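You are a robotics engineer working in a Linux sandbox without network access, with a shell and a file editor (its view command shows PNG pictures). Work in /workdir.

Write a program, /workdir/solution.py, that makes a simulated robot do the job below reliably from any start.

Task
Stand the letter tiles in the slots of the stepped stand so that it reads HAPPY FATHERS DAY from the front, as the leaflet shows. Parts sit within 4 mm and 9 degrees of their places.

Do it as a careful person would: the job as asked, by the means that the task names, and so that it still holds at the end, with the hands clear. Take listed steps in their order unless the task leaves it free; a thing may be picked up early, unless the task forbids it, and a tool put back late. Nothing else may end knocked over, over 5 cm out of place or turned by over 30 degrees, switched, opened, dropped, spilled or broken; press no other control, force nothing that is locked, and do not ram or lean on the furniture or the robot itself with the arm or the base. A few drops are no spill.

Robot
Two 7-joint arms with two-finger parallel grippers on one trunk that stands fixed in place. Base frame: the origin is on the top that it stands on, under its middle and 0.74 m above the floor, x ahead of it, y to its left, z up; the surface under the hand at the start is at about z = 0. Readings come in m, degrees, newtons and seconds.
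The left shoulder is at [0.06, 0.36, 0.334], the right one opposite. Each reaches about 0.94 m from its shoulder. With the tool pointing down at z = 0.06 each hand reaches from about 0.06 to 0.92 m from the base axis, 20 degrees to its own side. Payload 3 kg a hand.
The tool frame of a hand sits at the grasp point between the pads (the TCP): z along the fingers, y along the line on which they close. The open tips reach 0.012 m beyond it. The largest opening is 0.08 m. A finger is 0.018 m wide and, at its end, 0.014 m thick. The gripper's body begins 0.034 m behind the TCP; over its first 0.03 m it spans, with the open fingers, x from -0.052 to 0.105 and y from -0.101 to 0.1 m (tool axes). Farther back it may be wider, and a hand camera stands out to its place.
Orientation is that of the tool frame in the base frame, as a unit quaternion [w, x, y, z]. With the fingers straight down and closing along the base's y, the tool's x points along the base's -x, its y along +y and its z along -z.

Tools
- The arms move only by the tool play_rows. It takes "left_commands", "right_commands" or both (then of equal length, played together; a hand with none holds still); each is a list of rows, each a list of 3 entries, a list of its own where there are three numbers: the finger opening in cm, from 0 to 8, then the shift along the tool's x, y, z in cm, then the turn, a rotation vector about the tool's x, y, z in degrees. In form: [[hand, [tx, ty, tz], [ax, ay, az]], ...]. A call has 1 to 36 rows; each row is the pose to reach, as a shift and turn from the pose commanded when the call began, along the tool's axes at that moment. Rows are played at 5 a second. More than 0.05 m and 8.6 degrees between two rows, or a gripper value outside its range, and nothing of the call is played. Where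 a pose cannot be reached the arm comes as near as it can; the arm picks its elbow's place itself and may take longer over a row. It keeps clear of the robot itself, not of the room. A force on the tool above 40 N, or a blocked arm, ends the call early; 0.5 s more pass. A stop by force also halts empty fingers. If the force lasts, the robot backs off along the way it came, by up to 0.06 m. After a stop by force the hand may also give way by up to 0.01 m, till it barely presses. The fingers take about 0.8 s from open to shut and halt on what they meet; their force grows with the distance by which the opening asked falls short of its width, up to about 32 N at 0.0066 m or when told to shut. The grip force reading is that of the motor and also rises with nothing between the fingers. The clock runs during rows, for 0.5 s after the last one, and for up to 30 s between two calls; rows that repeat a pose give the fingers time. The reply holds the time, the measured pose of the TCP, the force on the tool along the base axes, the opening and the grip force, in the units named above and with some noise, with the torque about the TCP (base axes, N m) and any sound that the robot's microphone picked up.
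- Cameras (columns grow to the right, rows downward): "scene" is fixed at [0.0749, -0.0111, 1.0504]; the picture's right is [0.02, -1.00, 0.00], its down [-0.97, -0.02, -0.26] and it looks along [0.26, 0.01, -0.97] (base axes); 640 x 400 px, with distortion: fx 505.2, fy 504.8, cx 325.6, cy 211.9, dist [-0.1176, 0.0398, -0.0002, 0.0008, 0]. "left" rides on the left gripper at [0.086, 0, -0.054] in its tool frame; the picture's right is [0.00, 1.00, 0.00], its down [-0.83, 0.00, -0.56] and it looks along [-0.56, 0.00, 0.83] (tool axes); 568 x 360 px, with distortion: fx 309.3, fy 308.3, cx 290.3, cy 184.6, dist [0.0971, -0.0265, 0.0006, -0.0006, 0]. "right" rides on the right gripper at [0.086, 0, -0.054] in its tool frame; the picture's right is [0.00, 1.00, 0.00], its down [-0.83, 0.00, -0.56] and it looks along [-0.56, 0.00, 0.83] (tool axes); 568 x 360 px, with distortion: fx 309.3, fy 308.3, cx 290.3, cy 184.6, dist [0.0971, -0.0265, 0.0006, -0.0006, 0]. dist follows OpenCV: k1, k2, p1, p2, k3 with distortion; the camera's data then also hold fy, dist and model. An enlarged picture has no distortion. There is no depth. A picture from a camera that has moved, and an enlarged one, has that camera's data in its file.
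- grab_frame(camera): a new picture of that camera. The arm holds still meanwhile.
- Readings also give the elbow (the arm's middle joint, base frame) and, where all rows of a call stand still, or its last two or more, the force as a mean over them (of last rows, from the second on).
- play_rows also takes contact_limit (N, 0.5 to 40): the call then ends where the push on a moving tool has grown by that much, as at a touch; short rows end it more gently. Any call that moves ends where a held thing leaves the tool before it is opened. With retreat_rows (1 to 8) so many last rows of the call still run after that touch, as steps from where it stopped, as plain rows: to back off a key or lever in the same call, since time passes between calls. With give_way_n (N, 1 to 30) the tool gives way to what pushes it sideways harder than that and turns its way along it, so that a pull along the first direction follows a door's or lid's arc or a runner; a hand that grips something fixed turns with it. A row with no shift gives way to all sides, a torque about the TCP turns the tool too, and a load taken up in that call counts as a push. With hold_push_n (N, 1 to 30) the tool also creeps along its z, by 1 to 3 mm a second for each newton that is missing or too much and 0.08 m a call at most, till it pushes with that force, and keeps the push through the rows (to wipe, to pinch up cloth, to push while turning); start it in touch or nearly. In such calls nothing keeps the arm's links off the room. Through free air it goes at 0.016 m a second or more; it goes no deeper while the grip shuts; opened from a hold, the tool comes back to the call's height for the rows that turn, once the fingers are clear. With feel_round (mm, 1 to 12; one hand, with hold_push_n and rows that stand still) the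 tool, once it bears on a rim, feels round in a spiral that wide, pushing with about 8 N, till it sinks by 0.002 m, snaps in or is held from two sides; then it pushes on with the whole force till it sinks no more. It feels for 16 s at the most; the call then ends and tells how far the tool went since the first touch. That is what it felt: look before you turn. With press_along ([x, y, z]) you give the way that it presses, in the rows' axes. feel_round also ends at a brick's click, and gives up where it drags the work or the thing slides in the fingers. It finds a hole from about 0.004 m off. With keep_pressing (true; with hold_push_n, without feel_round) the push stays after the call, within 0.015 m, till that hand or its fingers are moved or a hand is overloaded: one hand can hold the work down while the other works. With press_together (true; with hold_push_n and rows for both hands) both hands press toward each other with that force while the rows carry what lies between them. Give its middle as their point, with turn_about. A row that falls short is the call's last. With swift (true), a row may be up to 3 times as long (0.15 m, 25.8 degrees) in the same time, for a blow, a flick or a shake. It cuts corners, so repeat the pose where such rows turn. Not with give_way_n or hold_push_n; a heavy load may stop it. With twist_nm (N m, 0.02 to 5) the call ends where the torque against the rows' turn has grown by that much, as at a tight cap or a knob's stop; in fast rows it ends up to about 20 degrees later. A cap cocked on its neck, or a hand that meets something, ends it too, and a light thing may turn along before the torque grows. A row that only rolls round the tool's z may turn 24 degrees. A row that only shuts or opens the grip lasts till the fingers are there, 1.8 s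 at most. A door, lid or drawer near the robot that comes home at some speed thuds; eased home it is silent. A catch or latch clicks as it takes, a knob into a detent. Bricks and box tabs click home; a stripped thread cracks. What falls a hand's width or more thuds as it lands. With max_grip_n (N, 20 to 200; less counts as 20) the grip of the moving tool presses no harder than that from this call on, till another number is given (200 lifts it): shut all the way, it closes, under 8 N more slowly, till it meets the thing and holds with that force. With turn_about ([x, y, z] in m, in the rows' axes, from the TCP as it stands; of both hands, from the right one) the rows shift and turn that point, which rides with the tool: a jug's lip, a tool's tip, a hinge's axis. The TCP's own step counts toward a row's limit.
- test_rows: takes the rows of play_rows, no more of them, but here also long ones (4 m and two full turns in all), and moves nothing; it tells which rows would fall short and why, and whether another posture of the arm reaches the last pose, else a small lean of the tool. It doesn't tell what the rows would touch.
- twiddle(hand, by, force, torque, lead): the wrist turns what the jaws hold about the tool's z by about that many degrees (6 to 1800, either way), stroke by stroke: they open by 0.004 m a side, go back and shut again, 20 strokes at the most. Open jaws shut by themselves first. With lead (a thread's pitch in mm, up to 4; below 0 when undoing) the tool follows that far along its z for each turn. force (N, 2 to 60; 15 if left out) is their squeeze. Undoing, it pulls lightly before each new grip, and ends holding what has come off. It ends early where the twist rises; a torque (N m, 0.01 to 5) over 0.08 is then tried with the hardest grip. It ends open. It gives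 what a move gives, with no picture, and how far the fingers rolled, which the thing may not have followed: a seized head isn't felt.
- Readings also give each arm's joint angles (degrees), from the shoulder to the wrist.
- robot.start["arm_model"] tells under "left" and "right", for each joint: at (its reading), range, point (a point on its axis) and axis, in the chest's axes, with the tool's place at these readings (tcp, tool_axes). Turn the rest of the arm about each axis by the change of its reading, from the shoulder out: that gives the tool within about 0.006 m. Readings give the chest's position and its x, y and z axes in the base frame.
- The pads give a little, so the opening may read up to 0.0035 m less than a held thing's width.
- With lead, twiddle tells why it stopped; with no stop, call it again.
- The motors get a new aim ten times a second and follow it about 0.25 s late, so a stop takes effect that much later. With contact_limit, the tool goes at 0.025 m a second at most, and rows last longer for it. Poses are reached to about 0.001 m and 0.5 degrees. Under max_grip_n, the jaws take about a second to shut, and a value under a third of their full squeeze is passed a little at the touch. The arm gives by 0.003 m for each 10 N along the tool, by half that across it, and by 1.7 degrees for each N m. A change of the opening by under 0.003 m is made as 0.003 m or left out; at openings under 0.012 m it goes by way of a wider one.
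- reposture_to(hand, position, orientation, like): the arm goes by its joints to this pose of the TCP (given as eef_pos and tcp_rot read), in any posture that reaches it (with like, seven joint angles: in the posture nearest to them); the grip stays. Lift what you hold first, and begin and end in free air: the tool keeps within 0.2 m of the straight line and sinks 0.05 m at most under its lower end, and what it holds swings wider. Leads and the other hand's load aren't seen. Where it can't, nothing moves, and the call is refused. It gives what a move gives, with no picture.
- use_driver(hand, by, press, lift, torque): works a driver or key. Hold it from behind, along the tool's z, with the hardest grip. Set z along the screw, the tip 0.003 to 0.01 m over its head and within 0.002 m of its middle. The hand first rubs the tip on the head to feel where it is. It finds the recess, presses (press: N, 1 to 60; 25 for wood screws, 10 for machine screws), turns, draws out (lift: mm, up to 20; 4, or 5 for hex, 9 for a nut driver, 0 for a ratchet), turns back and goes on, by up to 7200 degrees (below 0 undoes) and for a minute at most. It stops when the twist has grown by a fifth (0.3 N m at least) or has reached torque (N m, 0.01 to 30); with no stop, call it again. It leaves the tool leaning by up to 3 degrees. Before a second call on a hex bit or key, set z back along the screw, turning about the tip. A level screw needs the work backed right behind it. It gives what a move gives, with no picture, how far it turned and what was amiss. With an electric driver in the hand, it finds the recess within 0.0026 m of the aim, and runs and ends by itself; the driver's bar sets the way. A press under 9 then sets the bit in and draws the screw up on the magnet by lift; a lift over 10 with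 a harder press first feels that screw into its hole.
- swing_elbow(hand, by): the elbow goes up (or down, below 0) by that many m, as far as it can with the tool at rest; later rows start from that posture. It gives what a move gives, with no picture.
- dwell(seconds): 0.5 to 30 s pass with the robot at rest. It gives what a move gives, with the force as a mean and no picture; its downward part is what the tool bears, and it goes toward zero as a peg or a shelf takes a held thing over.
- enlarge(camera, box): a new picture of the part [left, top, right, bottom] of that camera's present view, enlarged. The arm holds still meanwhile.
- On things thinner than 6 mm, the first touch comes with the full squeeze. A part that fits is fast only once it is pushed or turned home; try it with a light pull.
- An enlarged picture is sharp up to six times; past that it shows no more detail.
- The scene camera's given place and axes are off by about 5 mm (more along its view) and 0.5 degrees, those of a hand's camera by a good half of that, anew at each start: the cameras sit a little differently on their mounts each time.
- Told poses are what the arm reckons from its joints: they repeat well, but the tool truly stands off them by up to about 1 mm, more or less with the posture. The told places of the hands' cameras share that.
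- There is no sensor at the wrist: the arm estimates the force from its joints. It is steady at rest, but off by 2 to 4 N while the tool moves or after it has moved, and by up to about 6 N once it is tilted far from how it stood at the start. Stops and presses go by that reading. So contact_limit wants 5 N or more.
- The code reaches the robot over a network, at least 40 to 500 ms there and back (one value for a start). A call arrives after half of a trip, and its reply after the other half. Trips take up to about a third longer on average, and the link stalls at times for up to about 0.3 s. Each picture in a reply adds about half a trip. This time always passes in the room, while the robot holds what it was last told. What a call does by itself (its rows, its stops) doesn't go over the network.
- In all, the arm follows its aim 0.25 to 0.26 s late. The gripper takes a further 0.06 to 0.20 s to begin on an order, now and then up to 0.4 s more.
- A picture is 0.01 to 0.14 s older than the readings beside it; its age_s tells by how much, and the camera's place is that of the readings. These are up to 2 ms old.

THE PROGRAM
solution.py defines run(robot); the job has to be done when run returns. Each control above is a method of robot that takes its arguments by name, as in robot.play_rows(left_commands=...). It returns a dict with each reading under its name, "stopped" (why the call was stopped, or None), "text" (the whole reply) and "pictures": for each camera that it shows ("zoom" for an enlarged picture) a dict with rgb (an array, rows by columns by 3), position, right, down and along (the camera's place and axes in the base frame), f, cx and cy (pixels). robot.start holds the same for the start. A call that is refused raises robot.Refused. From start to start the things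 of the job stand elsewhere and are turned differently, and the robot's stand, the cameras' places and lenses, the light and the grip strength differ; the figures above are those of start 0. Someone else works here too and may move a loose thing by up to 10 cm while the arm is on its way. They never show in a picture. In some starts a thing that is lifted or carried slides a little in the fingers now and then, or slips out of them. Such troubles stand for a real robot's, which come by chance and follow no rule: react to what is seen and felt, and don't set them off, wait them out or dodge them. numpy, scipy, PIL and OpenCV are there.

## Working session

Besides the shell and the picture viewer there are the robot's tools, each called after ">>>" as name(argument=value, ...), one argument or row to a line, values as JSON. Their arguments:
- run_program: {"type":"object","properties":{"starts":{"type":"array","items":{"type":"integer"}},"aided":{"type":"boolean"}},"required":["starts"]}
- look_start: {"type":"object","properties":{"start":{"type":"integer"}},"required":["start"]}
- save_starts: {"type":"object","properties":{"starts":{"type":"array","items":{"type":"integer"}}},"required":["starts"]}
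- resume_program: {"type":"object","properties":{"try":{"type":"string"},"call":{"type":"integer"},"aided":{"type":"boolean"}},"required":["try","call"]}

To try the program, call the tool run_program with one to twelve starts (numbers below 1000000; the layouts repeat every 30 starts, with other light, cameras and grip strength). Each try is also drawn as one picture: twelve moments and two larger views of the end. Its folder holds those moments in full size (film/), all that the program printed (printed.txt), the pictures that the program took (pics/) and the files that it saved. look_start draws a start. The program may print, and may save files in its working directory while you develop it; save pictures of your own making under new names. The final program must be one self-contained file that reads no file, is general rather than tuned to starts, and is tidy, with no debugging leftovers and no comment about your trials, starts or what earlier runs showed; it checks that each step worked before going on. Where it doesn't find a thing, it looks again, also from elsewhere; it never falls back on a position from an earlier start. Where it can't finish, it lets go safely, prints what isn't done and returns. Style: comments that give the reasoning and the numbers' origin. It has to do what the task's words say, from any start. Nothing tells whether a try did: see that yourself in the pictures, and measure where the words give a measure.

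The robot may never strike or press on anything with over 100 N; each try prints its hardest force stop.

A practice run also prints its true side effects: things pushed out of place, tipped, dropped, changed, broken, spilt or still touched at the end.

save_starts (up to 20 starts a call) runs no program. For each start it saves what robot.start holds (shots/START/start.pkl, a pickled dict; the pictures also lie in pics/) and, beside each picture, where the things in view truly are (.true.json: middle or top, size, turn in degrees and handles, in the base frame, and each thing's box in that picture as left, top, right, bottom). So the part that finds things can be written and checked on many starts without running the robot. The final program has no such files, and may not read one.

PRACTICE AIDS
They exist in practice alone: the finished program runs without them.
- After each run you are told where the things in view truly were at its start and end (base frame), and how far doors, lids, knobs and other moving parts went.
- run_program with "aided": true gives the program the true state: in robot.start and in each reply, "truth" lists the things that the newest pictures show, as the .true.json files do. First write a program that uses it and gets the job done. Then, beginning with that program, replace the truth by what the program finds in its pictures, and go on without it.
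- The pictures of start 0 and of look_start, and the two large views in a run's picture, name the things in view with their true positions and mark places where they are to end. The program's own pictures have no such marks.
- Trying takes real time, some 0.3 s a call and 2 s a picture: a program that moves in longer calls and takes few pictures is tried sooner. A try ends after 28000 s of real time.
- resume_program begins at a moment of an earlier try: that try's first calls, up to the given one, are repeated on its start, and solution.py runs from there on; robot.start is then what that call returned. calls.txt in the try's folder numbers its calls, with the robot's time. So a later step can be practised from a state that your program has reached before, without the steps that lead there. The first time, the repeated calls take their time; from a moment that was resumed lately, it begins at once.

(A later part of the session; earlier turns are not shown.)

```bash
cd /workdir && wc -l src/*.py && cat src/10_head.py src/20_geometry.py src/30_views.py
```

```text
   37 src/10_head.py
  150 src/20_geometry.py
  215 src/30_views.py
  158 src/40_room.py
  218 src/50_tiles.py
  102 src/55_scene.py
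  266 src/60_arm.py
  176 src/70_plan.py
  539 src/80_job.py
 1861 total
"""Stand the letter tiles in the stepped stand so that it reads HAPPY FATHERS DAY.

The hand cameras are first calibrated on the stand. Then, row by row in the leaflet's order, each
tile is found by its colour, checked by its letter, gripped, measured in the fingers together with
its slot, put in under a force limit and looked at again. A tile that no single grip can take to
its slot (it stands too near the robot, or it has slipped and fallen) is first set down on the
free table, and turned upright on the way if need be.

Lengths are in metres. The tile's and the stand's own axes are: x to the reader's right, y away
from the reader, z up. Sizes of things and of the hand were measured with the robot's cameras.
"""
import collections
import contextlib
import functools
import itertools

import cv2
import numpy as np
from scipy import ndimage
from scipy.spatial.transform import Rotation

# ---------------------------------------------------------------------------------- the things

TILE = np.array([0.016, 0.004, 0.022])          # half sizes
WORDS = ("HAPPY", "FATHERS", "DAY")             # top step first, as the leaflet orders them
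STEP_TOP = (0.078, 0.050, 0.022)
STEP_Y = (0.046, 0.0, -0.046)                   # middles of the steps
STEP = np.array([0.147, 0.023])                 # half length and half depth of a step
SLOT_Y = (0.038, -0.008, -0.054)
SLOT = np.array([0.01675, 0.00475])             # half sizes: 0.75 mm of play on each side
SLOT_PITCH = 0.040
SLOT_DEPTH = 0.011
CHAMFER = 0.0014                                # a slot looks dark from this far under the step
RACK = np.array([0.1045, 0.087, 0.007])         # half sizes of the boards that the tiles come in
RACK_FLOOR = 0.005                              # height of the floor of a rack's slots
SHEET = (0.21, 0.297, 28.0)                     # the leaflet (A3): half width, height, degrees of lean

# ------------------------------------------------------------------------------------ geometry

UP = np.array([0.0, 0.0, 1.0])
CORNERS = np.array(list(itertools.product((-1.0, 1.0), repeat=3)))


def pose(rot=np.eye(3), at=(0, 0, 0)):
    """The 4 x 4 pose, or a stack of them, from rotations and places."""
    rot, at = np.asarray(rot, float), np.asarray(at, float)
    out = np.zeros(np.broadcast_shapes(rot.shape[:-2], at.shape[:-1]) + (4, 4))
    out[..., :3, :3], out[..., :3, 3], out[..., 3, 3] = rot, at, 1.0
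    return out


def turn(axis, degrees):
    """The rotation about "x", "y" or "z" by an angle, or a stack of them."""
    way = np.eye(3)["xyz".index(axis)]
    return Rotation.from_rotvec(np.multiply.outer(np.radians(degrees), way)).as_matrix()


def nudge(step):
    """The pose for a shift (first three numbers) and a rotation vector (last three)."""
    return pose(Rotation.from_rotvec(step[..., 3:]).as_matrix(), step[..., :3])


def step_of(frame):
    """The reverse of nudge."""
    return np.r_[frame[:3, 3], Rotation.from_matrix(frame[:3, :3]).as_rotvec()]


def apply(frame, points):
    return points @ np.swapaxes(frame[..., :3, :3], -1, -2) + frame[..., None, :3, 3]


def inverse(frame):
    return np.linalg.inv(frame)


def raised(frame, height):
    return pose(at=np.multiply.outer(height, UP)) @ frame


def difference(a, b):
    """The distance and the angle (degrees) between two poses."""
    angle = Rotation.from_matrix(a[:3, :3].T @ b[:3, :3]).magnitude()
    return np.linalg.norm(a[:3, 3] - b[:3, 3]), np.degrees(angle)


def squared(frame, way=UP):
    """The pose turned as little as may be to have one of its axes along that way."""
    axes = np.r_[frame[:3, :3].T, -frame[:3, :3].T]
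    tip = Rotation.align_vectors(way, axes[(axes @ way).argmax()])[0]
    return pose(tip.as_matrix() @ frame[:3, :3], frame[:3, 3])


def yaw_of(way):
    return np.degrees(np.arctan2(way[1], way[0]))


def pointing_down(yaw, lean=0.0):
    """Tool axes with the fingers down. At yaw 0 the camera is on the robot's side and looks
    ahead; a positive lean lifts the camera's side."""
    return turn("z", yaw) @ np.diag([-1.0, 1.0, -1.0]) @ turn("y", lean)


class Boxes:
    """Oriented boxes: all that the program knows of solid things is kept in this form."""

    def __init__(self, frames=(), halves=()):
        self.frames = np.array(frames, float).reshape(-1, 4, 4)
        self.halves = np.array(halves, float).reshape(-1, 3)

    @classmethod
    def spanning(cls, *spans):
        """Boxes along the axes, each given as (x0, x1, y0, y1, z0, z1)."""
        spans = np.array(spans, float).reshape(-1, 3, 2)
        return cls(pose(at=spans.mean(2)), abs(spans[..., 1] - spans[..., 0]) / 2)

    def __add__(self, other):
        return Boxes(np.concatenate([self.frames, other.frames]),
                     np.concatenate([self.halves, other.halves]))

    def moved(self, frame):
        return Boxes(frame @ self.frames, self.halves)

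    def corners(self):
        return apply(self.frames, CORNERS * self.halves[:, None]).reshape(-1, 3)

    def distance(self, points):
        """From each point to the nearest box; below 0 inside."""
        best = np.full(points.shape[:-1], np.inf)
        for frame, half in zip(self.frames, self.halves):
            out = abs((points - frame[:3, 3]) @ frame[:3, :3]) - half
            best = np.minimum(best, np.linalg.norm(np.maximum(out, 0), axis=-1)
                              + np.minimum(out.max(-1), 0))
        return best

    def first_hit(self, eye, points):
        """The share of the way from the eye to each point at which a box is met (inf: none)."""
        best = np.full(points.shape[:-1], np.inf)
        for frame, half in zip(self.frames, self.halves):
            start, way = (eye - frame[:3, 3]) @ frame[:3, :3], (points - eye) @ frame[:3, :3]
            way = np.where(abs(way) < 1e-9, 1e-9, way)
            a, b = (-half - start) / way, (half - start) / way
            enter, leave = np.minimum(a, b).max(-1), np.maximum(a, b).min(-1)
            best = np.where((enter < leave) & (enter > 0), np.minimum(best, enter), best)
        return best

    def gap(self, frames, others, enough=0.02):
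        """The least gap to the other boxes, up to `enough`, with these boxes moved to each of
        the frames. The separating axis test gives it; it never overrates a gap."""
        middles, radii = apply(frames, self.frames[:, :3, 3]), np.linalg.norm(self.halves, axis=1)
        best = np.full(len(frames), enough)
        for frame, half in zip(others.frames, others.halves):
            which, box = np.nonzero(Boxes(frame, half).distance(middles) - radii < best[:, None])
            local = inverse(frame) @ frames[which] @ self.frames[box]
            rot, at = local[:, :3, :3], local[:, :3, 3]
            rough = (abs(at) - (abs(rot) * self.halves[box, None]).sum(2) - half).max(1)
            close = rough < best[which]
            which, box, rot, at, rough = (a[close] for a in (which, box, rot, at, rough))
            own = np.swapaxes(rot, 1, 2)
            crossed = np.cross(own[:, :, None], np.eye(3)).reshape(-1, 9, 3)
            axes = np.concatenate([own, crossed], 1)
            size = np.linalg.norm(axes, axis=2)
            apart = (abs(axes @ at[..., None])[..., 0] - abs(axes) @ half
                     - (abs(axes @ rot) * self.halves[box, None]).sum(2))
            apart = np.where(size > 1e-3, apart / np.maximum(size, 1e-3), -1.0).max(1)
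            np.minimum.at(best, which, np.maximum(apart, rough))
        return best


STAND_BOXES = Boxes.spanning(*[(-STEP[0], STEP[0], y - STEP[1], y + STEP[1], 0, top)
                               for y, top in zip(STEP_Y, STEP_TOP)])
TABLE = Boxes.spanning((-0.3, 0.9, -0.9, 0.9, -0.1, 0))
SLOTS = [(row, place) for row, word in enumerate(WORDS) for place in range(len(word))]


def letter_of(slot):
    return WORDS[slot[0]][slot[1]]


def mouth(slot):
    """The middle of a slot's opening, in the stand's axes."""
    row, place = slot
    return np.array([(place - (len(WORDS[row]) - 1) / 2) * SLOT_PITCH, SLOT_Y[row], STEP_TOP[row]])


def seat(slot):
    """The pose of a tile that is home in the slot, in the stand's axes."""
    return pose(at=mouth(slot) + UP * (TILE[2] - SLOT_DEPTH))

# ------------------------------------------------------------------- pictures and fitting poses


class Camera:
    """What is learnt about one hand camera: its true seat on the hand and its colour cast."""

    def __init__(self):
        self.mount, self.cast = np.eye(4), None


class View:
    """One picture, freed of lens distortion, with the boxes of the hand that took it."""

    def __init__(self, picture, camera, hand):
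        self.camera, self.hand = camera, hand
        self.told = pose(np.c_[picture["right"], picture["down"], picture["along"]],
                         picture["position"])
        self.focal = np.array([picture["f"], picture.get("fy", picture["f"])])
        self.middle = np.array([picture["cx"], picture["cy"]])
        lens = np.eye(3)
        lens[:2, :2], lens[:2, 2] = np.diag(self.focal), self.middle
        self.size = np.array(picture["rgb"].shape[1::-1])
        source = np.dstack(cv2.initUndistortRectifyMap(
            lens, np.array(picture.get("dist", np.zeros(5))), None, lens, tuple(self.size),
            cv2.CV_32FC1))
        self.rgb = cv2.remap(picture["rgb"].astype(np.float32), source, None, cv2.INTER_CUBIC,
                             borderMode=cv2.BORDER_REPLICATE).clip(0, 255)
        self.valid = ((source > 2) & (source < self.size - 3)).all(2).astype(np.float32)
        if camera.cast is None:         # most of its first picture is the grey table
            tones = np.log(blur(self.rgb, 2) + 1).reshape(-1, 3)
            camera.cast = np.median(tones - tones[:, 1:2], 0)

    @property
    def frame(self):
        return self.told @ self.camera.mount

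    @property
    def eye(self):
        return self.frame[:3, 3]

    def project(self, points, frame=None):
        frame = self.frame if frame is None else frame
        local = (points - frame[:3, 3]) @ frame[:3, :3]
        return local[..., :2] / np.maximum(local[..., 2:], 1e-3) * self.focal + self.middle

    def at(self, image, points):
        return sample(image, self.project(points))

    def sees(self, points, solids):
        """Whether points are in the picture, with nothing more than 1 mm in front of them."""
        way = np.linalg.norm(points - self.eye, axis=-1)
        free = (solids + self.hand).first_hit(self.eye, points) * way > way - 0.001
        return free & (self.at(self.valid, points) > 0.99)

    def depth(self, solids):
        """For each pixel, the distance along the camera's axis to the nearest of the solids."""
        frame, depth = self.frame, np.full(self.rgb.shape[:2], np.inf, np.float32)
        for box, half in zip(solids.frames, solids.halves):
            corners = self.project(apply(box, CORNERS * half))
            low = np.clip(corners.min(0), 0, self.size).astype(int)
            high = np.clip(corners.max(0) + 2, 0, self.size).astype(int)
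            pixels = np.dstack(np.meshgrid(*map(np.arange, low, high)))
            rays = np.dstack([(pixels - self.middle) / self.focal, np.ones(pixels.shape[:2])])
            part = depth[low[1]:high[1], low[0]:high[0]]
            part[:] = np.minimum(part, Boxes(box, half).first_hit(self.eye, apply(frame, rays)))
        return depth

    def tones(self):
        """Logarithms of the colours without the cast: their differences don't depend on shade.
        The 10 grey levels that are added keep the noise of dark pixels small."""
        return np.log(blur(self.rgb, 0.7) * np.exp(-self.camera.cast).astype(np.float32) + 10)

    @property
    def hue(self):
        return self.tones[..., ::2] - self.tones[..., 1:2]

    def lines(self):
        """The edges in the picture, each as a vector at twice the angle of its normal, so that
        it doesn't matter which side is brighter. All but the faintest get the length 1."""
        slopes = [cv2.Sobel(blur(self.tones, 0.6), -1, *way) / 8 for way in ((1, 0), (0, 1))]
        doubled = ((slopes[0] + 1j * slopes[1]) ** 2).mean(2)
        doubled /= cv2.dilate(abs(doubled), np.ones((5, 5))) + 0.012 ** 2
        return blur(np.dstack([doubled.real, doubled.imag]) * self.valid[..., None], 0.6) * 1.3


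def blur(image, sigma):
    return cv2.GaussianBlur(image.astype(np.float32), (0, 0), sigma)


def ramp(value, low, high):
    return np.clip((value - low) / (high - low), 0, 1)


def sample(image, pixels):
    """The image between its pixels; 0 outside it. OpenCV wants the places as a small table."""
    flat = np.clip(pixels, -1e4, 1e4).astype(np.float32).reshape(-1, 2)
    table = np.concatenate([flat, np.zeros((2048 - len(flat) % 2048, 2), np.float32)])
    values = cv2.remap(image.astype(np.float32, copy=False), table.reshape(-1, 2048, 2), None,
                       cv2.INTER_LINEAR)
    values = values.reshape((-1,) + image.shape[2:])[:len(flat)]
    return values.reshape(pixels.shape[:-1] + image.shape[2:])


def grid(*axes):
    return np.stack(np.meshgrid(*axes, indexing="ij"), -1).reshape(-1, len(axes))


def stepped(frames, steps):
    """Poses shifted along the base's axes and turned about their own middles."""
    small = nudge(steps)
    return pose(small[..., :3, :3] @ frames[..., :3, :3], frames[..., :3, 3] + steps[..., :3])


def doubts(shifts, degrees, axes=np.eye(3)):
    """How far off a pose may be: six steps, along and about three axes (the columns)."""
    return np.r_[shifts, np.radians(degrees)][:, None] * np.kron(np.eye(2), axes.T)


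def level_doubt(shift, degrees):
    """For a thing that can only slide and turn on its support."""
    return doubts((shift, shift, 0), (0, 0, degrees))


def free_doubt(shift, degrees):
    return doubts([shift] * 3, [degrees] * 3)


def climb(score, seeds, doubt, keep=30, rounds=14):
    """The pose of highest score, and that score. The best seeds each climb on their own by
    random steps that shrink, so that look-alike poses are all followed to their peaks."""
    rng = np.random.default_rng(0)
    values = np.concatenate([score(seeds[i:i + 2000]) for i in range(0, len(seeds), 2000)])
    best = seeds[np.argsort(-values)[:keep]]
    for size in np.geomspace(1, 0.1, rounds):
        steps = rng.normal(size=(len(best), 24, 6)) @ doubt * size
        steps[:, 0] = 0
        tried = stepped(np.repeat(best, 24, 0), steps.reshape(-1, 6))
        values = score(tried).reshape(len(best), 24)
        best = tried[np.arange(len(best)) * 24 + values.argmax(1)]
    return best[values.max(1).argmax()], values.max()


def edge(start, end, count, bright=(0, 0, 0)):
    """Points along an edge. Each comes with the edge's direction, a direction across it (if one
    side is special), and whether that side is known to be the brighter."""
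    way = np.subtract(end, start)
    return [np.r_[start + way * t, way / np.linalg.norm(way), bright, np.any(bright)]
            for t in np.linspace(0.1, 0.9, count)]


Trace = collections.namedtuple("Trace", "points pixels normals sides found")


def trace(view, frame, outline, solids, reach):
    """Look across each visible edge point of a thing at `frame` for the edge in the picture."""
    outline = outline[view.sees(apply(frame, outline[:, :3]), solids)]
    points = apply(frame, outline[:, :3])
    pixels = view.project(points)
    along, aside = (view.project(apply(frame, outline[:, :3] + 1e-3 * way)) - pixels
                    for way in (outline[:, 3:6], outline[:, 6:9]))
    along /= np.linalg.norm(along, axis=1, keepdims=True) + 1e-9
    normals = along[:, ::-1] * [-1, 1]
    sides = np.sign((aside * normals).sum(1))
    distance = np.linalg.norm(points - view.eye, axis=1, keepdims=True)
    span = np.maximum(2, reach * view.focal[0] / distance)
    offsets = np.arange(-span.max(initial=2) - 2, span.max(initial=2) + 2, 0.25)
    across = pixels[:, None] + offsets[:, None] * normals[:, None]
    profile = sum(sample(view.rgb, across + k * along[:, None]) for k in (-1.2, 0, 1.2)) / 3
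    slope = 4 * ndimage.gaussian_filter1d(profile, 2.5, axis=1, order=1)
    strength = np.where(outline[:, 9:], sides[:, None] * slope[..., 0],
                        np.linalg.norm(slope, axis=2) / 1.7)
    before, after = np.roll(strength, 1, 1), np.roll(strength, -1, 1)
    peaks = (strength >= before) & (strength > after) & (abs(offsets) <= span)
    merit = np.where(peaks, strength * np.exp(-(offsets / span) ** 2), 0)
    k = (np.arange(len(points)), merit.argmax(1))
    bend = np.minimum(before[k] - 2 * strength[k] + after[k], -1e-6)
    offset = offsets[k[1]] + 0.25 * np.clip(0.5 * (before[k] - after[k]) / bend, -1, 1)
    # Grain makes slopes of up to about 2 grey levels a pixel.
    return Trace(outline[:, :3], pixels + offset[:, None] * normals, normals, sides, merit[k] > 2)


def adjust(views, traces, frame, doubt, mount_doubt=np.zeros((6, 6))):
    """The pose near `frame`, and the change of the camera's mount, that lay a thing's edges on
    the traced ones; also the share of its edge points that then lie within a pixel. Blur makes
    an outline swell or shrink by some 0.3 pixels; that is fitted too, or it would pass for depth."""
    def misses(x):
        thing, mount = stepped(frame, x[:6] @ doubt), nudge(x[6:12] @ mount_doubt)
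        return np.concatenate([
            ((view.project(apply(thing, t.points), view.frame @ mount) - t.pixels)
             * t.normals).sum(1) + 0.3 * x[12] * t.sides for view, t in zip(views, traces)])

    free = np.r_[doubt.any(1), mount_doubt.any(1), True]
    found, x = np.concatenate([t.found for t in traces]), np.zeros(13)
    for tolerance in (16, 4, 2, 1, 0.5, 0.5):       # pixels; larger misses count less and less
        miss = misses(x)
        slopes = np.stack([(misses(x + 0.01 * e) - miss) * 100 if used else 0 * miss
                           for e, used in zip(np.eye(13), free)], 1)
        weighted = slopes.T * found / (tolerance ** 2 + miss ** 2)
        x -= np.linalg.solve(weighted @ slopes + np.eye(13), weighted @ miss + x)
    share = (found & (abs(misses(x)) < 1)).sum() / max(len(found), 20)
    return stepped(frame, x[:6] @ doubt), nudge(x[6:12] @ mount_doubt), share


def fit(views, outline, frame, doubt, solids, reaches=(0.003, 0.0015, 0.001), prior=None):
    """Refine a pose on the pictures' edges. `outline` gives the edges that an eye can see,
    `solids` what may hide them. What the edges leave open is taken from the prior pose."""
    prior = frame if prior is None else prior
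    for reach in reaches:
        traces = [trace(view, frame, outline(apply(inverse(frame), view.eye[None])[0]),
                        solids(frame), reach) for view in views]
        frame, _, share = adjust(views, traces, prior, doubt)
    return frame, share, traces
```

```bash
cd /workdir && cat src/40_room.py src/50_tiles.py
```

```text
# ------------------------------------------------------------- finding the stand and the others

# The paints as log(red / green) and log(blue / green); then the table, and wood in light and shade.
PAINTS = dict(H=(0.88, -0.08), A=(0.16, -0.95), P=(-0.27, 0.45), Y=(-0.55, -0.48), F=(0.33, 0.53),
              T=(0.63, -0.5), E=(-0.6, -0.02), R=(0.65, 0.22))
GROUNDS = ((0.0, 0.0), (0.19, -0.27), (0.3, -0.42), (0.33, -0.5))


def painted(view, letter):
    """From 0 to 1, how much nearer each pixel is to that letter's paint than to other hues."""
    near = [np.exp(-((view.hue - np.float32(hue)) ** 2).sum(2) / 0.04) + 1e-30
            for hue in (PAINTS[letter], *PAINTS.values(), *GROUNDS)]
    return near[0] / sum(near[1:])


def seated(slots):
    return Boxes([seat(slot) for slot in slots], [TILE] * len(slots))


def stand_edges(empty):
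    """The rims of the empty slots and the edges of the steps."""
    edges, (x, y) = [], SLOT
    for slot, s in itertools.product(empty, (-1, 1)):
        rim = mouth(slot) - UP * CHAMFER
        edges += edge(rim + (-x, s * y, 0), rim + (x, s * y, 0), 7, (0, s, 0))
        edges += edge(rim + (s * x, -0.6 * y, 0), rim + (s * x, 0.6 * y, 0), 3, (s, 0, 0))
    for y, top in zip(STEP_Y, STEP_TOP):
        front = y - STEP[1]
        edges += edge((-STEP[0], front, top), (STEP[0], front, top), 20)
        for x in (-STEP[0], STEP[0]):
            edges += edge((x, front, top), (x, y + STEP[1] / 2, top), 6)
    back = STEP_Y[0] + STEP[1]
    return np.array(edges + edge((-STEP[0], back, STEP_TOP[0]), (STEP[0], back, STEP_TOP[0]), 20))


def fit_stand(view, guess, doubt, others, filled):
    """The stand's pose near a guess, the share of its edges that agree, and their traces."""
    edges = stand_edges([slot for slot in SLOTS if slot not in filled])

    def outline(eye):       # a slot's wall that squarely faces the eye may be as bright as the step
        way = eye - edges[:, :3]
        return edges[-(way * edges[:, 6:9]).sum(1) < 1.5 * way[:, 2]]

    def solids(frame):      # lowered under the slots' rims, which they would hide otherwise
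        return STAND_BOXES.moved(raised(frame, -CHAMFER)) + seated(filled).moved(frame) + others

    return fit([view], outline, guess, doubt, solids)


def wood(view):
    """+1 where the picture has the hue of the stand and the racks, -1 elsewhere."""
    red, green, blue = np.moveaxis(view.tones, 2, 0)
    warmth = red - blue
    return 2 * ramp(warmth, 0.15, 0.3) * ramp(abs(red - green - 0.42 * warmth), 0.2, 0.12) - 1


def levelled(frame):
    return pose(turn("z", yaw_of(frame[:3, 0])), frame[:3, 3] * [1, 1, 0])


def level_poses(xs, ys, yaws, z=0.0):
    places = grid(xs, ys, yaws)
    return pose(turn("z", places[:, 2]), np.c_[places[:, :2], np.full(len(places), z)])


def find_stand(view, filled, others, near=None):
    """The stand is where three steps of wood have dark marks at the empty slots and paint over
    the filled ones: anywhere before the robot, or within a centimetre or so of a guess."""
    free = view.valid * np.isinf(view.depth(others + view.hand))
    is_wood = blur(wood(view), 1.5) * free
    width = int(0.016 * view.focal[0] / view.eye[2]) * 2 + 1
    dark = cv2.morphologyEx(view.tones[..., 0], cv2.MORPH_BLACKHAT, np.ones((width, width)))
    dark = blur(ramp(dark, 0.05, 0.4) * (is_wood > -0.5) * free, 1.0)
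    tops = np.concatenate([grid(np.linspace(-0.14, 0.14, 8), [y - 0.018, y + 0.008], [top])
                           for y, top in zip(STEP_Y, STEP_TOP)])
    ends = grid((-0.012, 0.012), [0], [0])
    marks = [(dark, mouth(slot) + ends - UP * CHAMFER) for slot in SLOTS if slot not in filled]
    marks += [(blur(painted(view, letter_of(slot)) * free, 1.5), mouth(slot) + ends + UP * 0.03)
              for slot in filled if letter_of(slot) in PAINTS]

    def score(frames):
        return view.at(is_wood - dark, apply(frames, tops)).mean(1) + np.mean(
            [view.at(image, apply(frames, points)) for image, points in marks], (0, 2))

    if near is None:
        seeds = level_poses(np.arange(0.1, 0.6, 0.008), np.arange(-0.32, 0.32, 0.008),
                            np.arange(0, 360, 6))
    else:
        seeds = np.repeat(levelled(near)[None], 8, 0)
    return climb(score, seeds, level_doubt(0.006, 3), keep=60)[0]


def find_racks(view, stand):
    """The two boards: rectangles of wood, with none round them, apart from the stand."""
    known = STAND_BOXES.moved(stand) + view.hand
    racks = Boxes()
    inside = grid(np.linspace(-0.97, 0.97, 9), np.linspace(-0.97, 0.97, 9), [1.0])
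    rim = inside[abs(inside[:, :2]).max(1) > 0.9] * [1.07, 1.07, 1]
    for _ in range(2):
        is_wood = blur(wood(view) * view.valid * np.isinf(view.depth(known + racks)), 1.5)

        def score(frames):
            return (view.at(is_wood, apply(frames, inside * RACK)).mean(1)
                    - 0.5 * view.at(is_wood, apply(frames, rim * RACK)).mean(1))

        seeds = level_poses(np.arange(0.15, 0.6, 0.02), np.arange(-0.5, 0.5, 0.02),
                            np.arange(0, 180, 15), RACK[2])
        frame, value = climb(score, seeds, level_doubt(0.01, 5), keep=10, rounds=20)
        if value > 0.5:
            racks += Boxes(frame, RACK)
    return racks


def busy(view):
    """From 0 on smooth surfaces and soft shadows to 1 at print and edges."""
    light = view.tones.mean(2)
    return ramp(abs(blur(light, 0.7) - blur(light, 2.5)), 0.025, 0.06)


def find_leaflet(views, known):
    """The leaflet is a leaning sheet full of print, with a white margin that is brighter than
    the table beside it. None if its edges aren't found."""
    half, height, lean = SHEET
    outline = np.array(edge((-1.2 * half, 0, 0), (1.2 * half, 0, 0), 30, (0, 0, 1))
                       + edge((-half, 0, 0), (-half, 0, 0.6 * height), 12, (1, 0, 0))
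                       + edge((half, 0, 0), (half, 0, 0.6 * height), 12, (-1, 0, 0)))
    printed = grid(np.linspace(-0.19, 0.19, 12), [0], np.linspace(0.02, 0.2, 5))
    maps = []
    for view in views:
        free = view.valid * cv2.erode(np.isinf(view.depth(known + view.hand)) * 1.0, np.ones((7, 7)))
        maps.append((view, np.dstack([view.tones.mean(2), free]),
                     cv2.morphologyEx(busy(view), cv2.MORPH_CLOSE, np.ones((25, 25))) * free))

    def score(frames):
        total = 0
        for view, light, is_print in maps:
            paper, table = (view.at(light, apply(frames, outline[:, :3] + way * outline[:, 6:9]))
                            for way in (0.004, -0.005))
            step = np.clip((paper - table)[..., 0], -0.1, 0.25) * (paper[..., 1] * table[..., 1] > 0.99)
            total += 4 * step.mean(1) + view.at(is_print, apply(frames, printed)).mean(1)
        return total

    seeds = level_poses(np.arange(0.35, 0.7, 0.007), np.arange(-0.3, 0.3, 0.014),
                        np.arange(-130, -45, 4)) @ pose(turn("x", -lean))
    rough, _ = climb(score, seeds, level_doubt(0.008, 3), rounds=20)
    frame, share, _ = fit(views, lambda eye: outline, rough, level_doubt(0.005, 2),
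                          lambda frame: known, reaches=(0.004, 0.003))
    sheet = Boxes.spanning((-half, half, 0, 0.004, 0, height))
    return sheet.moved(frame) if share > 0.4 else None


def bare_spots(view, known, across):
    """Places on the table, between two values of y, with nothing but smooth grey within 2 cm."""
    grey = (np.ptp(view.tones, axis=2) < 0.25) & (busy(view) < 0.5) & np.isinf(view.depth(known))
    spots = grid(np.arange(0.16, 0.6, 0.02), np.arange(*across, 0.02), [0.0])
    round_about = grid(*[np.linspace(-0.02, 0.02, 7)] * 2, [0.0])
    return spots[view.at(grey * view.valid, spots[:, None] + round_about).mean(1) > 0.98]

# ------------------------------------------------------------------------------ finding the tiles

DARK_INK = "AD"
FLIPS = pose(np.array([np.diag(d) for d in ((1, 1, 1), (-1, -1, 1), (-1, 1, -1), (1, -1, -1))]))
RESTING = pose(np.array([np.eye(3), turn("x", 180), turn("y", 90), turn("y", -90),
                         turn("x", 90), turn("x", -90)]))


def turned_like(frame, other):
    """Of the four poses with the same outline, the one that is turned least from the other."""
    return min(frame @ FLIPS, key=lambda flipped: difference(flipped, other)[1])


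def face_points(axis, counts):
    """The middles of a grid of patches on the tile's face across that axis, on its + side."""
    return grid(*[[1.0] if k == axis else (np.arange(n) + 0.5) / n * 2 - 1
                  for k, n in enumerate(counts)]) * TILE


FACES = [face_points(axis, (8, 2, 10)) for axis in range(3)]
# The tile's edges are rounded. These points lie on the middles of the roundings.
ROUNDING = 0.001
TILE_EDGES = np.array([
    point for k in range(3)
    for corner in CORNERS[CORNERS[:, k] > 0] * (TILE - ROUNDING * (1 - np.sqrt(0.5)))
    for point in edge(corner, corner * (1 - 2 * np.eye(3)[k]), 3 if k == 1 else 10)])
INK_COLUMNS = 13
INK_POINTS = grid(np.arange(0.018, -0.015, -0.002), [-TILE[1]],
                  np.linspace(-0.012, 0.012, INK_COLUMNS))[:, ::-1]


def showing(eyes):
    """Which of the tile's edge points each eye sees. An edge between two faces is left out where
    one of them is seen at a grazing angle, as it would be mistaken for the outline next to it."""
    facing = ((eyes[:, None] - TILE_EDGES[:, :3]) * np.sign(TILE_EDGES[:, :3])
              / np.linalg.norm(eyes, axis=1)[:, None, None])
    facing = facing[:, TILE_EDGES[:, 3:6] == 0].reshape(len(eyes), -1, 2)
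    return (facing.max(2) > 0) & ((facing.min(2) < 0) | (facing.min(2) > 0.25))


def tile_outline(eye):
    """The edge points that an eye sees. The outline lies where its rays graze the roundings."""
    edges = TILE_EDGES[showing(eye[None])[0]]
    middle = np.sign(edges[:, :3]) * (edges[:, 3:6] == 0) * np.sqrt(0.5)
    graze = np.cross(edges[:, 3:6], eye - edges[:, :3])
    graze *= (np.sign((graze * middle).sum(1)) / np.linalg.norm(graze, axis=1))[:, None]
    outer = (graze * middle).min(1, keepdims=True) >= 0
    edges[:, :3] += ROUNDING * (graze - middle) * outer
    edges[:, 6:9] = graze * outer
    return edges


@functools.cache
def glyph(letter):
    """How bright the letter makes a tile's face at the INK_POINTS. It is drawn in plain strokes
    at a pixel a millimetre: 20 mm high, 18 mm wide, and 5 mm above the face's middle."""
    page = np.zeros((200, 200), np.uint8)
    cv2.putText(page, letter, (30, 160), cv2.FONT_HERSHEY_SIMPLEX, 5, 255, 26)
    x, y, width, height = cv2.boundingRect(page)
    ink = cv2.resize(page[y:y + height, x:x + width], (18, 20), interpolation=cv2.INTER_AREA)
    face = blur(np.pad(ink, ((7, 17), (7, 7))) * (-1.0 if letter in DARK_INK else 1.0), 1.2)
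    return sample(face, INK_POINTS[:, ::2] * (1000, -1000) + (15.5, 21.5))


def likeness(light, seen, letter):
    """How well the brightness at the INK_POINTS that are seen shows the letter, as a correlation:
    0.65 or more for the right one, and 0.2 less or worse if it is upside down. A tile's foot
    lies in shade, so each row of points counts only by how it differs from its own mean."""
    def rows(values):
        return values.reshape(values.shape[:-1] + (-1, INK_COLUMNS))

    def mean(values, axes=(-2, -1), **options):
        return (values * rows(seen)).sum(axes, **options) / (rows(seen).sum(axes, **options) + 1e-9)

    light, ink = (a - mean(a, -1, keepdims=True) for a in (rows(light), rows(glyph(letter))))
    spread = [np.sqrt(mean(a * a)) + 1e-9 for a in (light, ink)]
    # A letter makes the logarithm of the brightness vary by 0.12 or more; grain makes far less.
    return mean(light * ink) / spread[0] / spread[1] * ramp(spread[0], 0.04, 0.08)


def read_face(view, frame, letter, solids):
    """The likeness of a tile's front at this pose to the letter; None if the view misses it."""
    points, way = apply(frame, INK_POINTS), view.eye - frame[:3, 3]
    seen, ink = view.sees(points, solids), glyph(letter)
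    if -way @ frame[:3, 1] < 0.25 * np.linalg.norm(way) or ink[seen].sum() / ink.sum() < 0.5:
        return None
    return likeness(view.at(view.tones.mean(2), points), seen, letter)


class Evidence:
    """What one view says about where a tile of one letter is. Its image tells for each pixel
    how much it looks like the tile's paint, from -1 to 1."""

    def __init__(self, view, letter, room, distance):
        self.view, self.letter, self.light = view, letter, view.tones.mean(2)
        self.millimetre = 0.001 * view.focal[0] / distance
        self.depth = np.minimum(view.depth(room.solids() + TABLE), 10)
        paint = self.paint(letter, room).astype(np.float32)
        stroke = cv2.getStructuringElement(cv2.MORPH_ELLIPSE, (int(3 * self.millimetre) * 2 + 1,) * 2)
        paint = cv2.morphologyEx(paint, cv2.MORPH_CLOSE, stroke)     # paints the letter over
        # Tiles that are known already, and the fingers, speak neither for nor against a pose;
        # nor do the leaflet's paper and the letters of the others for a white tile.
        known = view.hand + room.tile_boxes(letter)
        if letter == "D":
            known += room.leaflet + room.tile_boxes()
        self.image = blur((2 * paint - 1) * view.valid * np.isinf(view.depth(known)), 0.7)
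        self.depth = np.minimum(self.depth, view.depth(view.hand) + 0.003)

    def paint(self, letter, room):
        if letter in PAINTS:
            return painted(self.view, letter)
        # Black and white have no hue. They stand out by brightness from what is round them,
        # and black reflects under a third of what the brighter parts of a picture do.
        tint, level = np.linalg.norm(self.view.hue, axis=2), self.view.tones.max(2)
        light = level - cv2.medianBlur((level * 40).astype(np.uint8), 151) / 40
        if letter == "S":
            return ramp(tint, 0.36, 0.24) * np.maximum(
                ramp(light, -0.45, -0.7), ramp(level - np.percentile(level, 90), -1.0, -1.3))
        # Wood throws half its tint on a white face. On the table, the shaded side of a white
        # tile is as grey as the table, so grey counts as undecided there.
        on_wood = cv2.erode(np.isfinite(self.view.depth(room.woodwork())) * 1.0, np.ones((5, 5)))
        wood_tint = np.median(tint[on_wood > 0]) if on_wood.sum() > 5000 else 0.33
        return (ramp(tint / wood_tint, 0.8, 0.55) * ramp(light, -0.65, -0.45)
                * (0.45 + 0.55 * np.maximum(on_wood, ramp(light, 0.08, 0.18))))

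    def spots(self):
        """The evidence without specks, and without areas far larger than a tile. Smeared over
        35 mm, a tile's own evidence comes to 0.2 at most."""
        large = blur(np.maximum(self.image, 0), 35 * self.millimetre)
        return np.minimum(blur(self.image, 1.5 * self.millimetre), ramp(large, 0.4, 0.25))

    def at(self, points, image):
        """An image's values at points, and whether these are in open view."""
        pixels = self.view.project(points)
        depth = (points - self.view.eye) @ self.view.frame[:3, 2]
        seen = ramp(sample(self.depth, pixels) - depth, -0.003, -0.001)
        return sample(image, pixels), seen

    def cover(self, frames):
        """The evidence summed over the outline of a tile at each pose, and the area of that."""
        eye = apply(inverse(frames), self.view.eye[None])[:, 0]
        total, area = 0, 0
        for axis, face in enumerate(FACES):
            points = face * np.where(np.arange(3) == axis, np.sign(eye), 1)[:, None]
            patch = (4 * TILE.prod() / TILE[axis] / len(face)
                     * np.maximum(abs(eye[:, axis]) - TILE[axis], 0) / np.linalg.norm(eye, axis=1))
            value, seen = self.at(apply(frames, points), self.image)
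            total, area = total + patch * (value * seen).sum(1), area + patch * seen.sum(1)
        return total, area

    def score(self, frames):
        """Paint, edges and letter, each scaled to about 1 for a tile in full view. Paint draws
        a pose in from afar; the others place the black and the white tile on grounds like them."""
        eyes = apply(inverse(frames), self.view.eye[None])[:, 0]
        points = apply(frames, TILE_EDGES[:, :3])
        along = (self.view.project(apply(frames, TILE_EDGES[:, :3] + 0.002 * TILE_EDGES[:, 3:6]))
                 - self.view.project(points)) @ (1, 1j)
        lines, seen = self.at(points, self.view.lines)
        agree = -(lines @ (1, -1j) * along ** 2).real / (abs(along) + 1e-9)
        edges = (agree * seen * showing(eyes)).sum(1) / (100 * self.millimetre)
        light, seen = self.at(apply(frames, INK_POINTS), self.light)
        facing = ramp(-eyes[:, 1] / np.linalg.norm(eyes, axis=1), 0.1, 0.3)
        letter = likeness(light, seen, self.letter) * seen.mean(1) * facing
        return self.cover(frames)[0] / 0.001 + edges + letter


def match_tile(evidence, seeds, doubt, room, prior=None):
    """Fit a tile roughly to the evidence and then finely to the edges. Gives its pose and a
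    grade: the share of its edges that are found, lessened where its inside has the wrong colour.
    Shade and glare change colours, so they count less where the tile is expected anyway."""
    def score(frames):
        return sum(e.score(frames) for e in evidence)

    def solids(frame):
        return room.solids() + TABLE

    views = [e.view for e in evidence]
    rough, _ = climb(score, seeds, doubt, keep=min(len(seeds), 24))
    frame, share, _ = fit(views, tile_outline, rough, doubt, solids, (0.002, 0.001, 0.001), prior)
    total, area = np.sum([e.cover(frame[None]) for e in evidence], 0)[:, 0]
    return frame, share * max(ramp(total / max(area, 2e-4), -0.3, 0.2), 0.7 * (prior is not None))


def search_tiles(views, letter, count, room, cells, liking=1.0, least=0.5, in_rack=False):
    """Up to `count` tiles of that letter that aren't known yet. The cells of space that have
    the tile's colour in the views that see them are tried in turn, the best liked first."""
    evidence = [Evidence(view, letter, room, view.eye[2]) for view in views]
    value, seen = np.stack([e.at(cells, e.spots()) for e in evidence], 1)
    votes = np.maximum((value * seen).sum(0) / (seen.sum(0) + 1), 0) * liking
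    rng, found = np.random.default_rng(0), []
    for _ in range(count + 4):
        place = cells[votes.argmax()]
        if votes.max() < 0.03 or sum(grade > 0.75 for _, grade in found) == count:
            break
        near = sorted(evidence, key=lambda e: np.linalg.norm(e.view.eye - place))
        near = [e for e in near if e.view.at(e.view.valid, place[None])[0] > 0.5][:3]
        places = place + rng.normal(size=(3000, 3)) * 0.009
        spins = turn("z", rng.uniform(0, 180, len(places)))
        if in_rack:
            seeds = pose(spins, places * [1, 1, 0] + UP * (RACK_FLOOR + TILE[2]))
        else:
            seeds = room.laid_down(pose(spins, places) @ RESTING[rng.integers(6, size=len(places))])
        frame, grade = match_tile(near, seeds, level_doubt(0.003, 10), room)
        if not in_rack:
            # It may also lean on something. That is believed only if it fits clearly better.
            seeds = pose(Rotation.random(len(places), random_state=0).as_matrix(), places)
            leaning = match_tile(near, np.r_[frame[None], seeds], free_doubt(0.004, 12), room)
            level = room.laid_down(np.repeat(squared(leaning[0])[None], 6, 0))
            frame, grade = max((frame, grade), match_tile(near, level, level_doubt(0.002, 3), room),
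                               key=lambda match: match[1])
            if leaning[1] > grade + 0.1:
                frame, grade = leaning
        votes[np.linalg.norm((cells - place) * [1, 1, 0.5], axis=1) < 0.015] = 0
        if grade > least and all(difference(frame, other)[0] > 0.02 for other, _ in found):
            found.append((frame, grade))
            votes[Boxes(frame, TILE).distance(cells) < 0.012] = 0
    return sorted(found, key=lambda f: -f[1])[:count]
```

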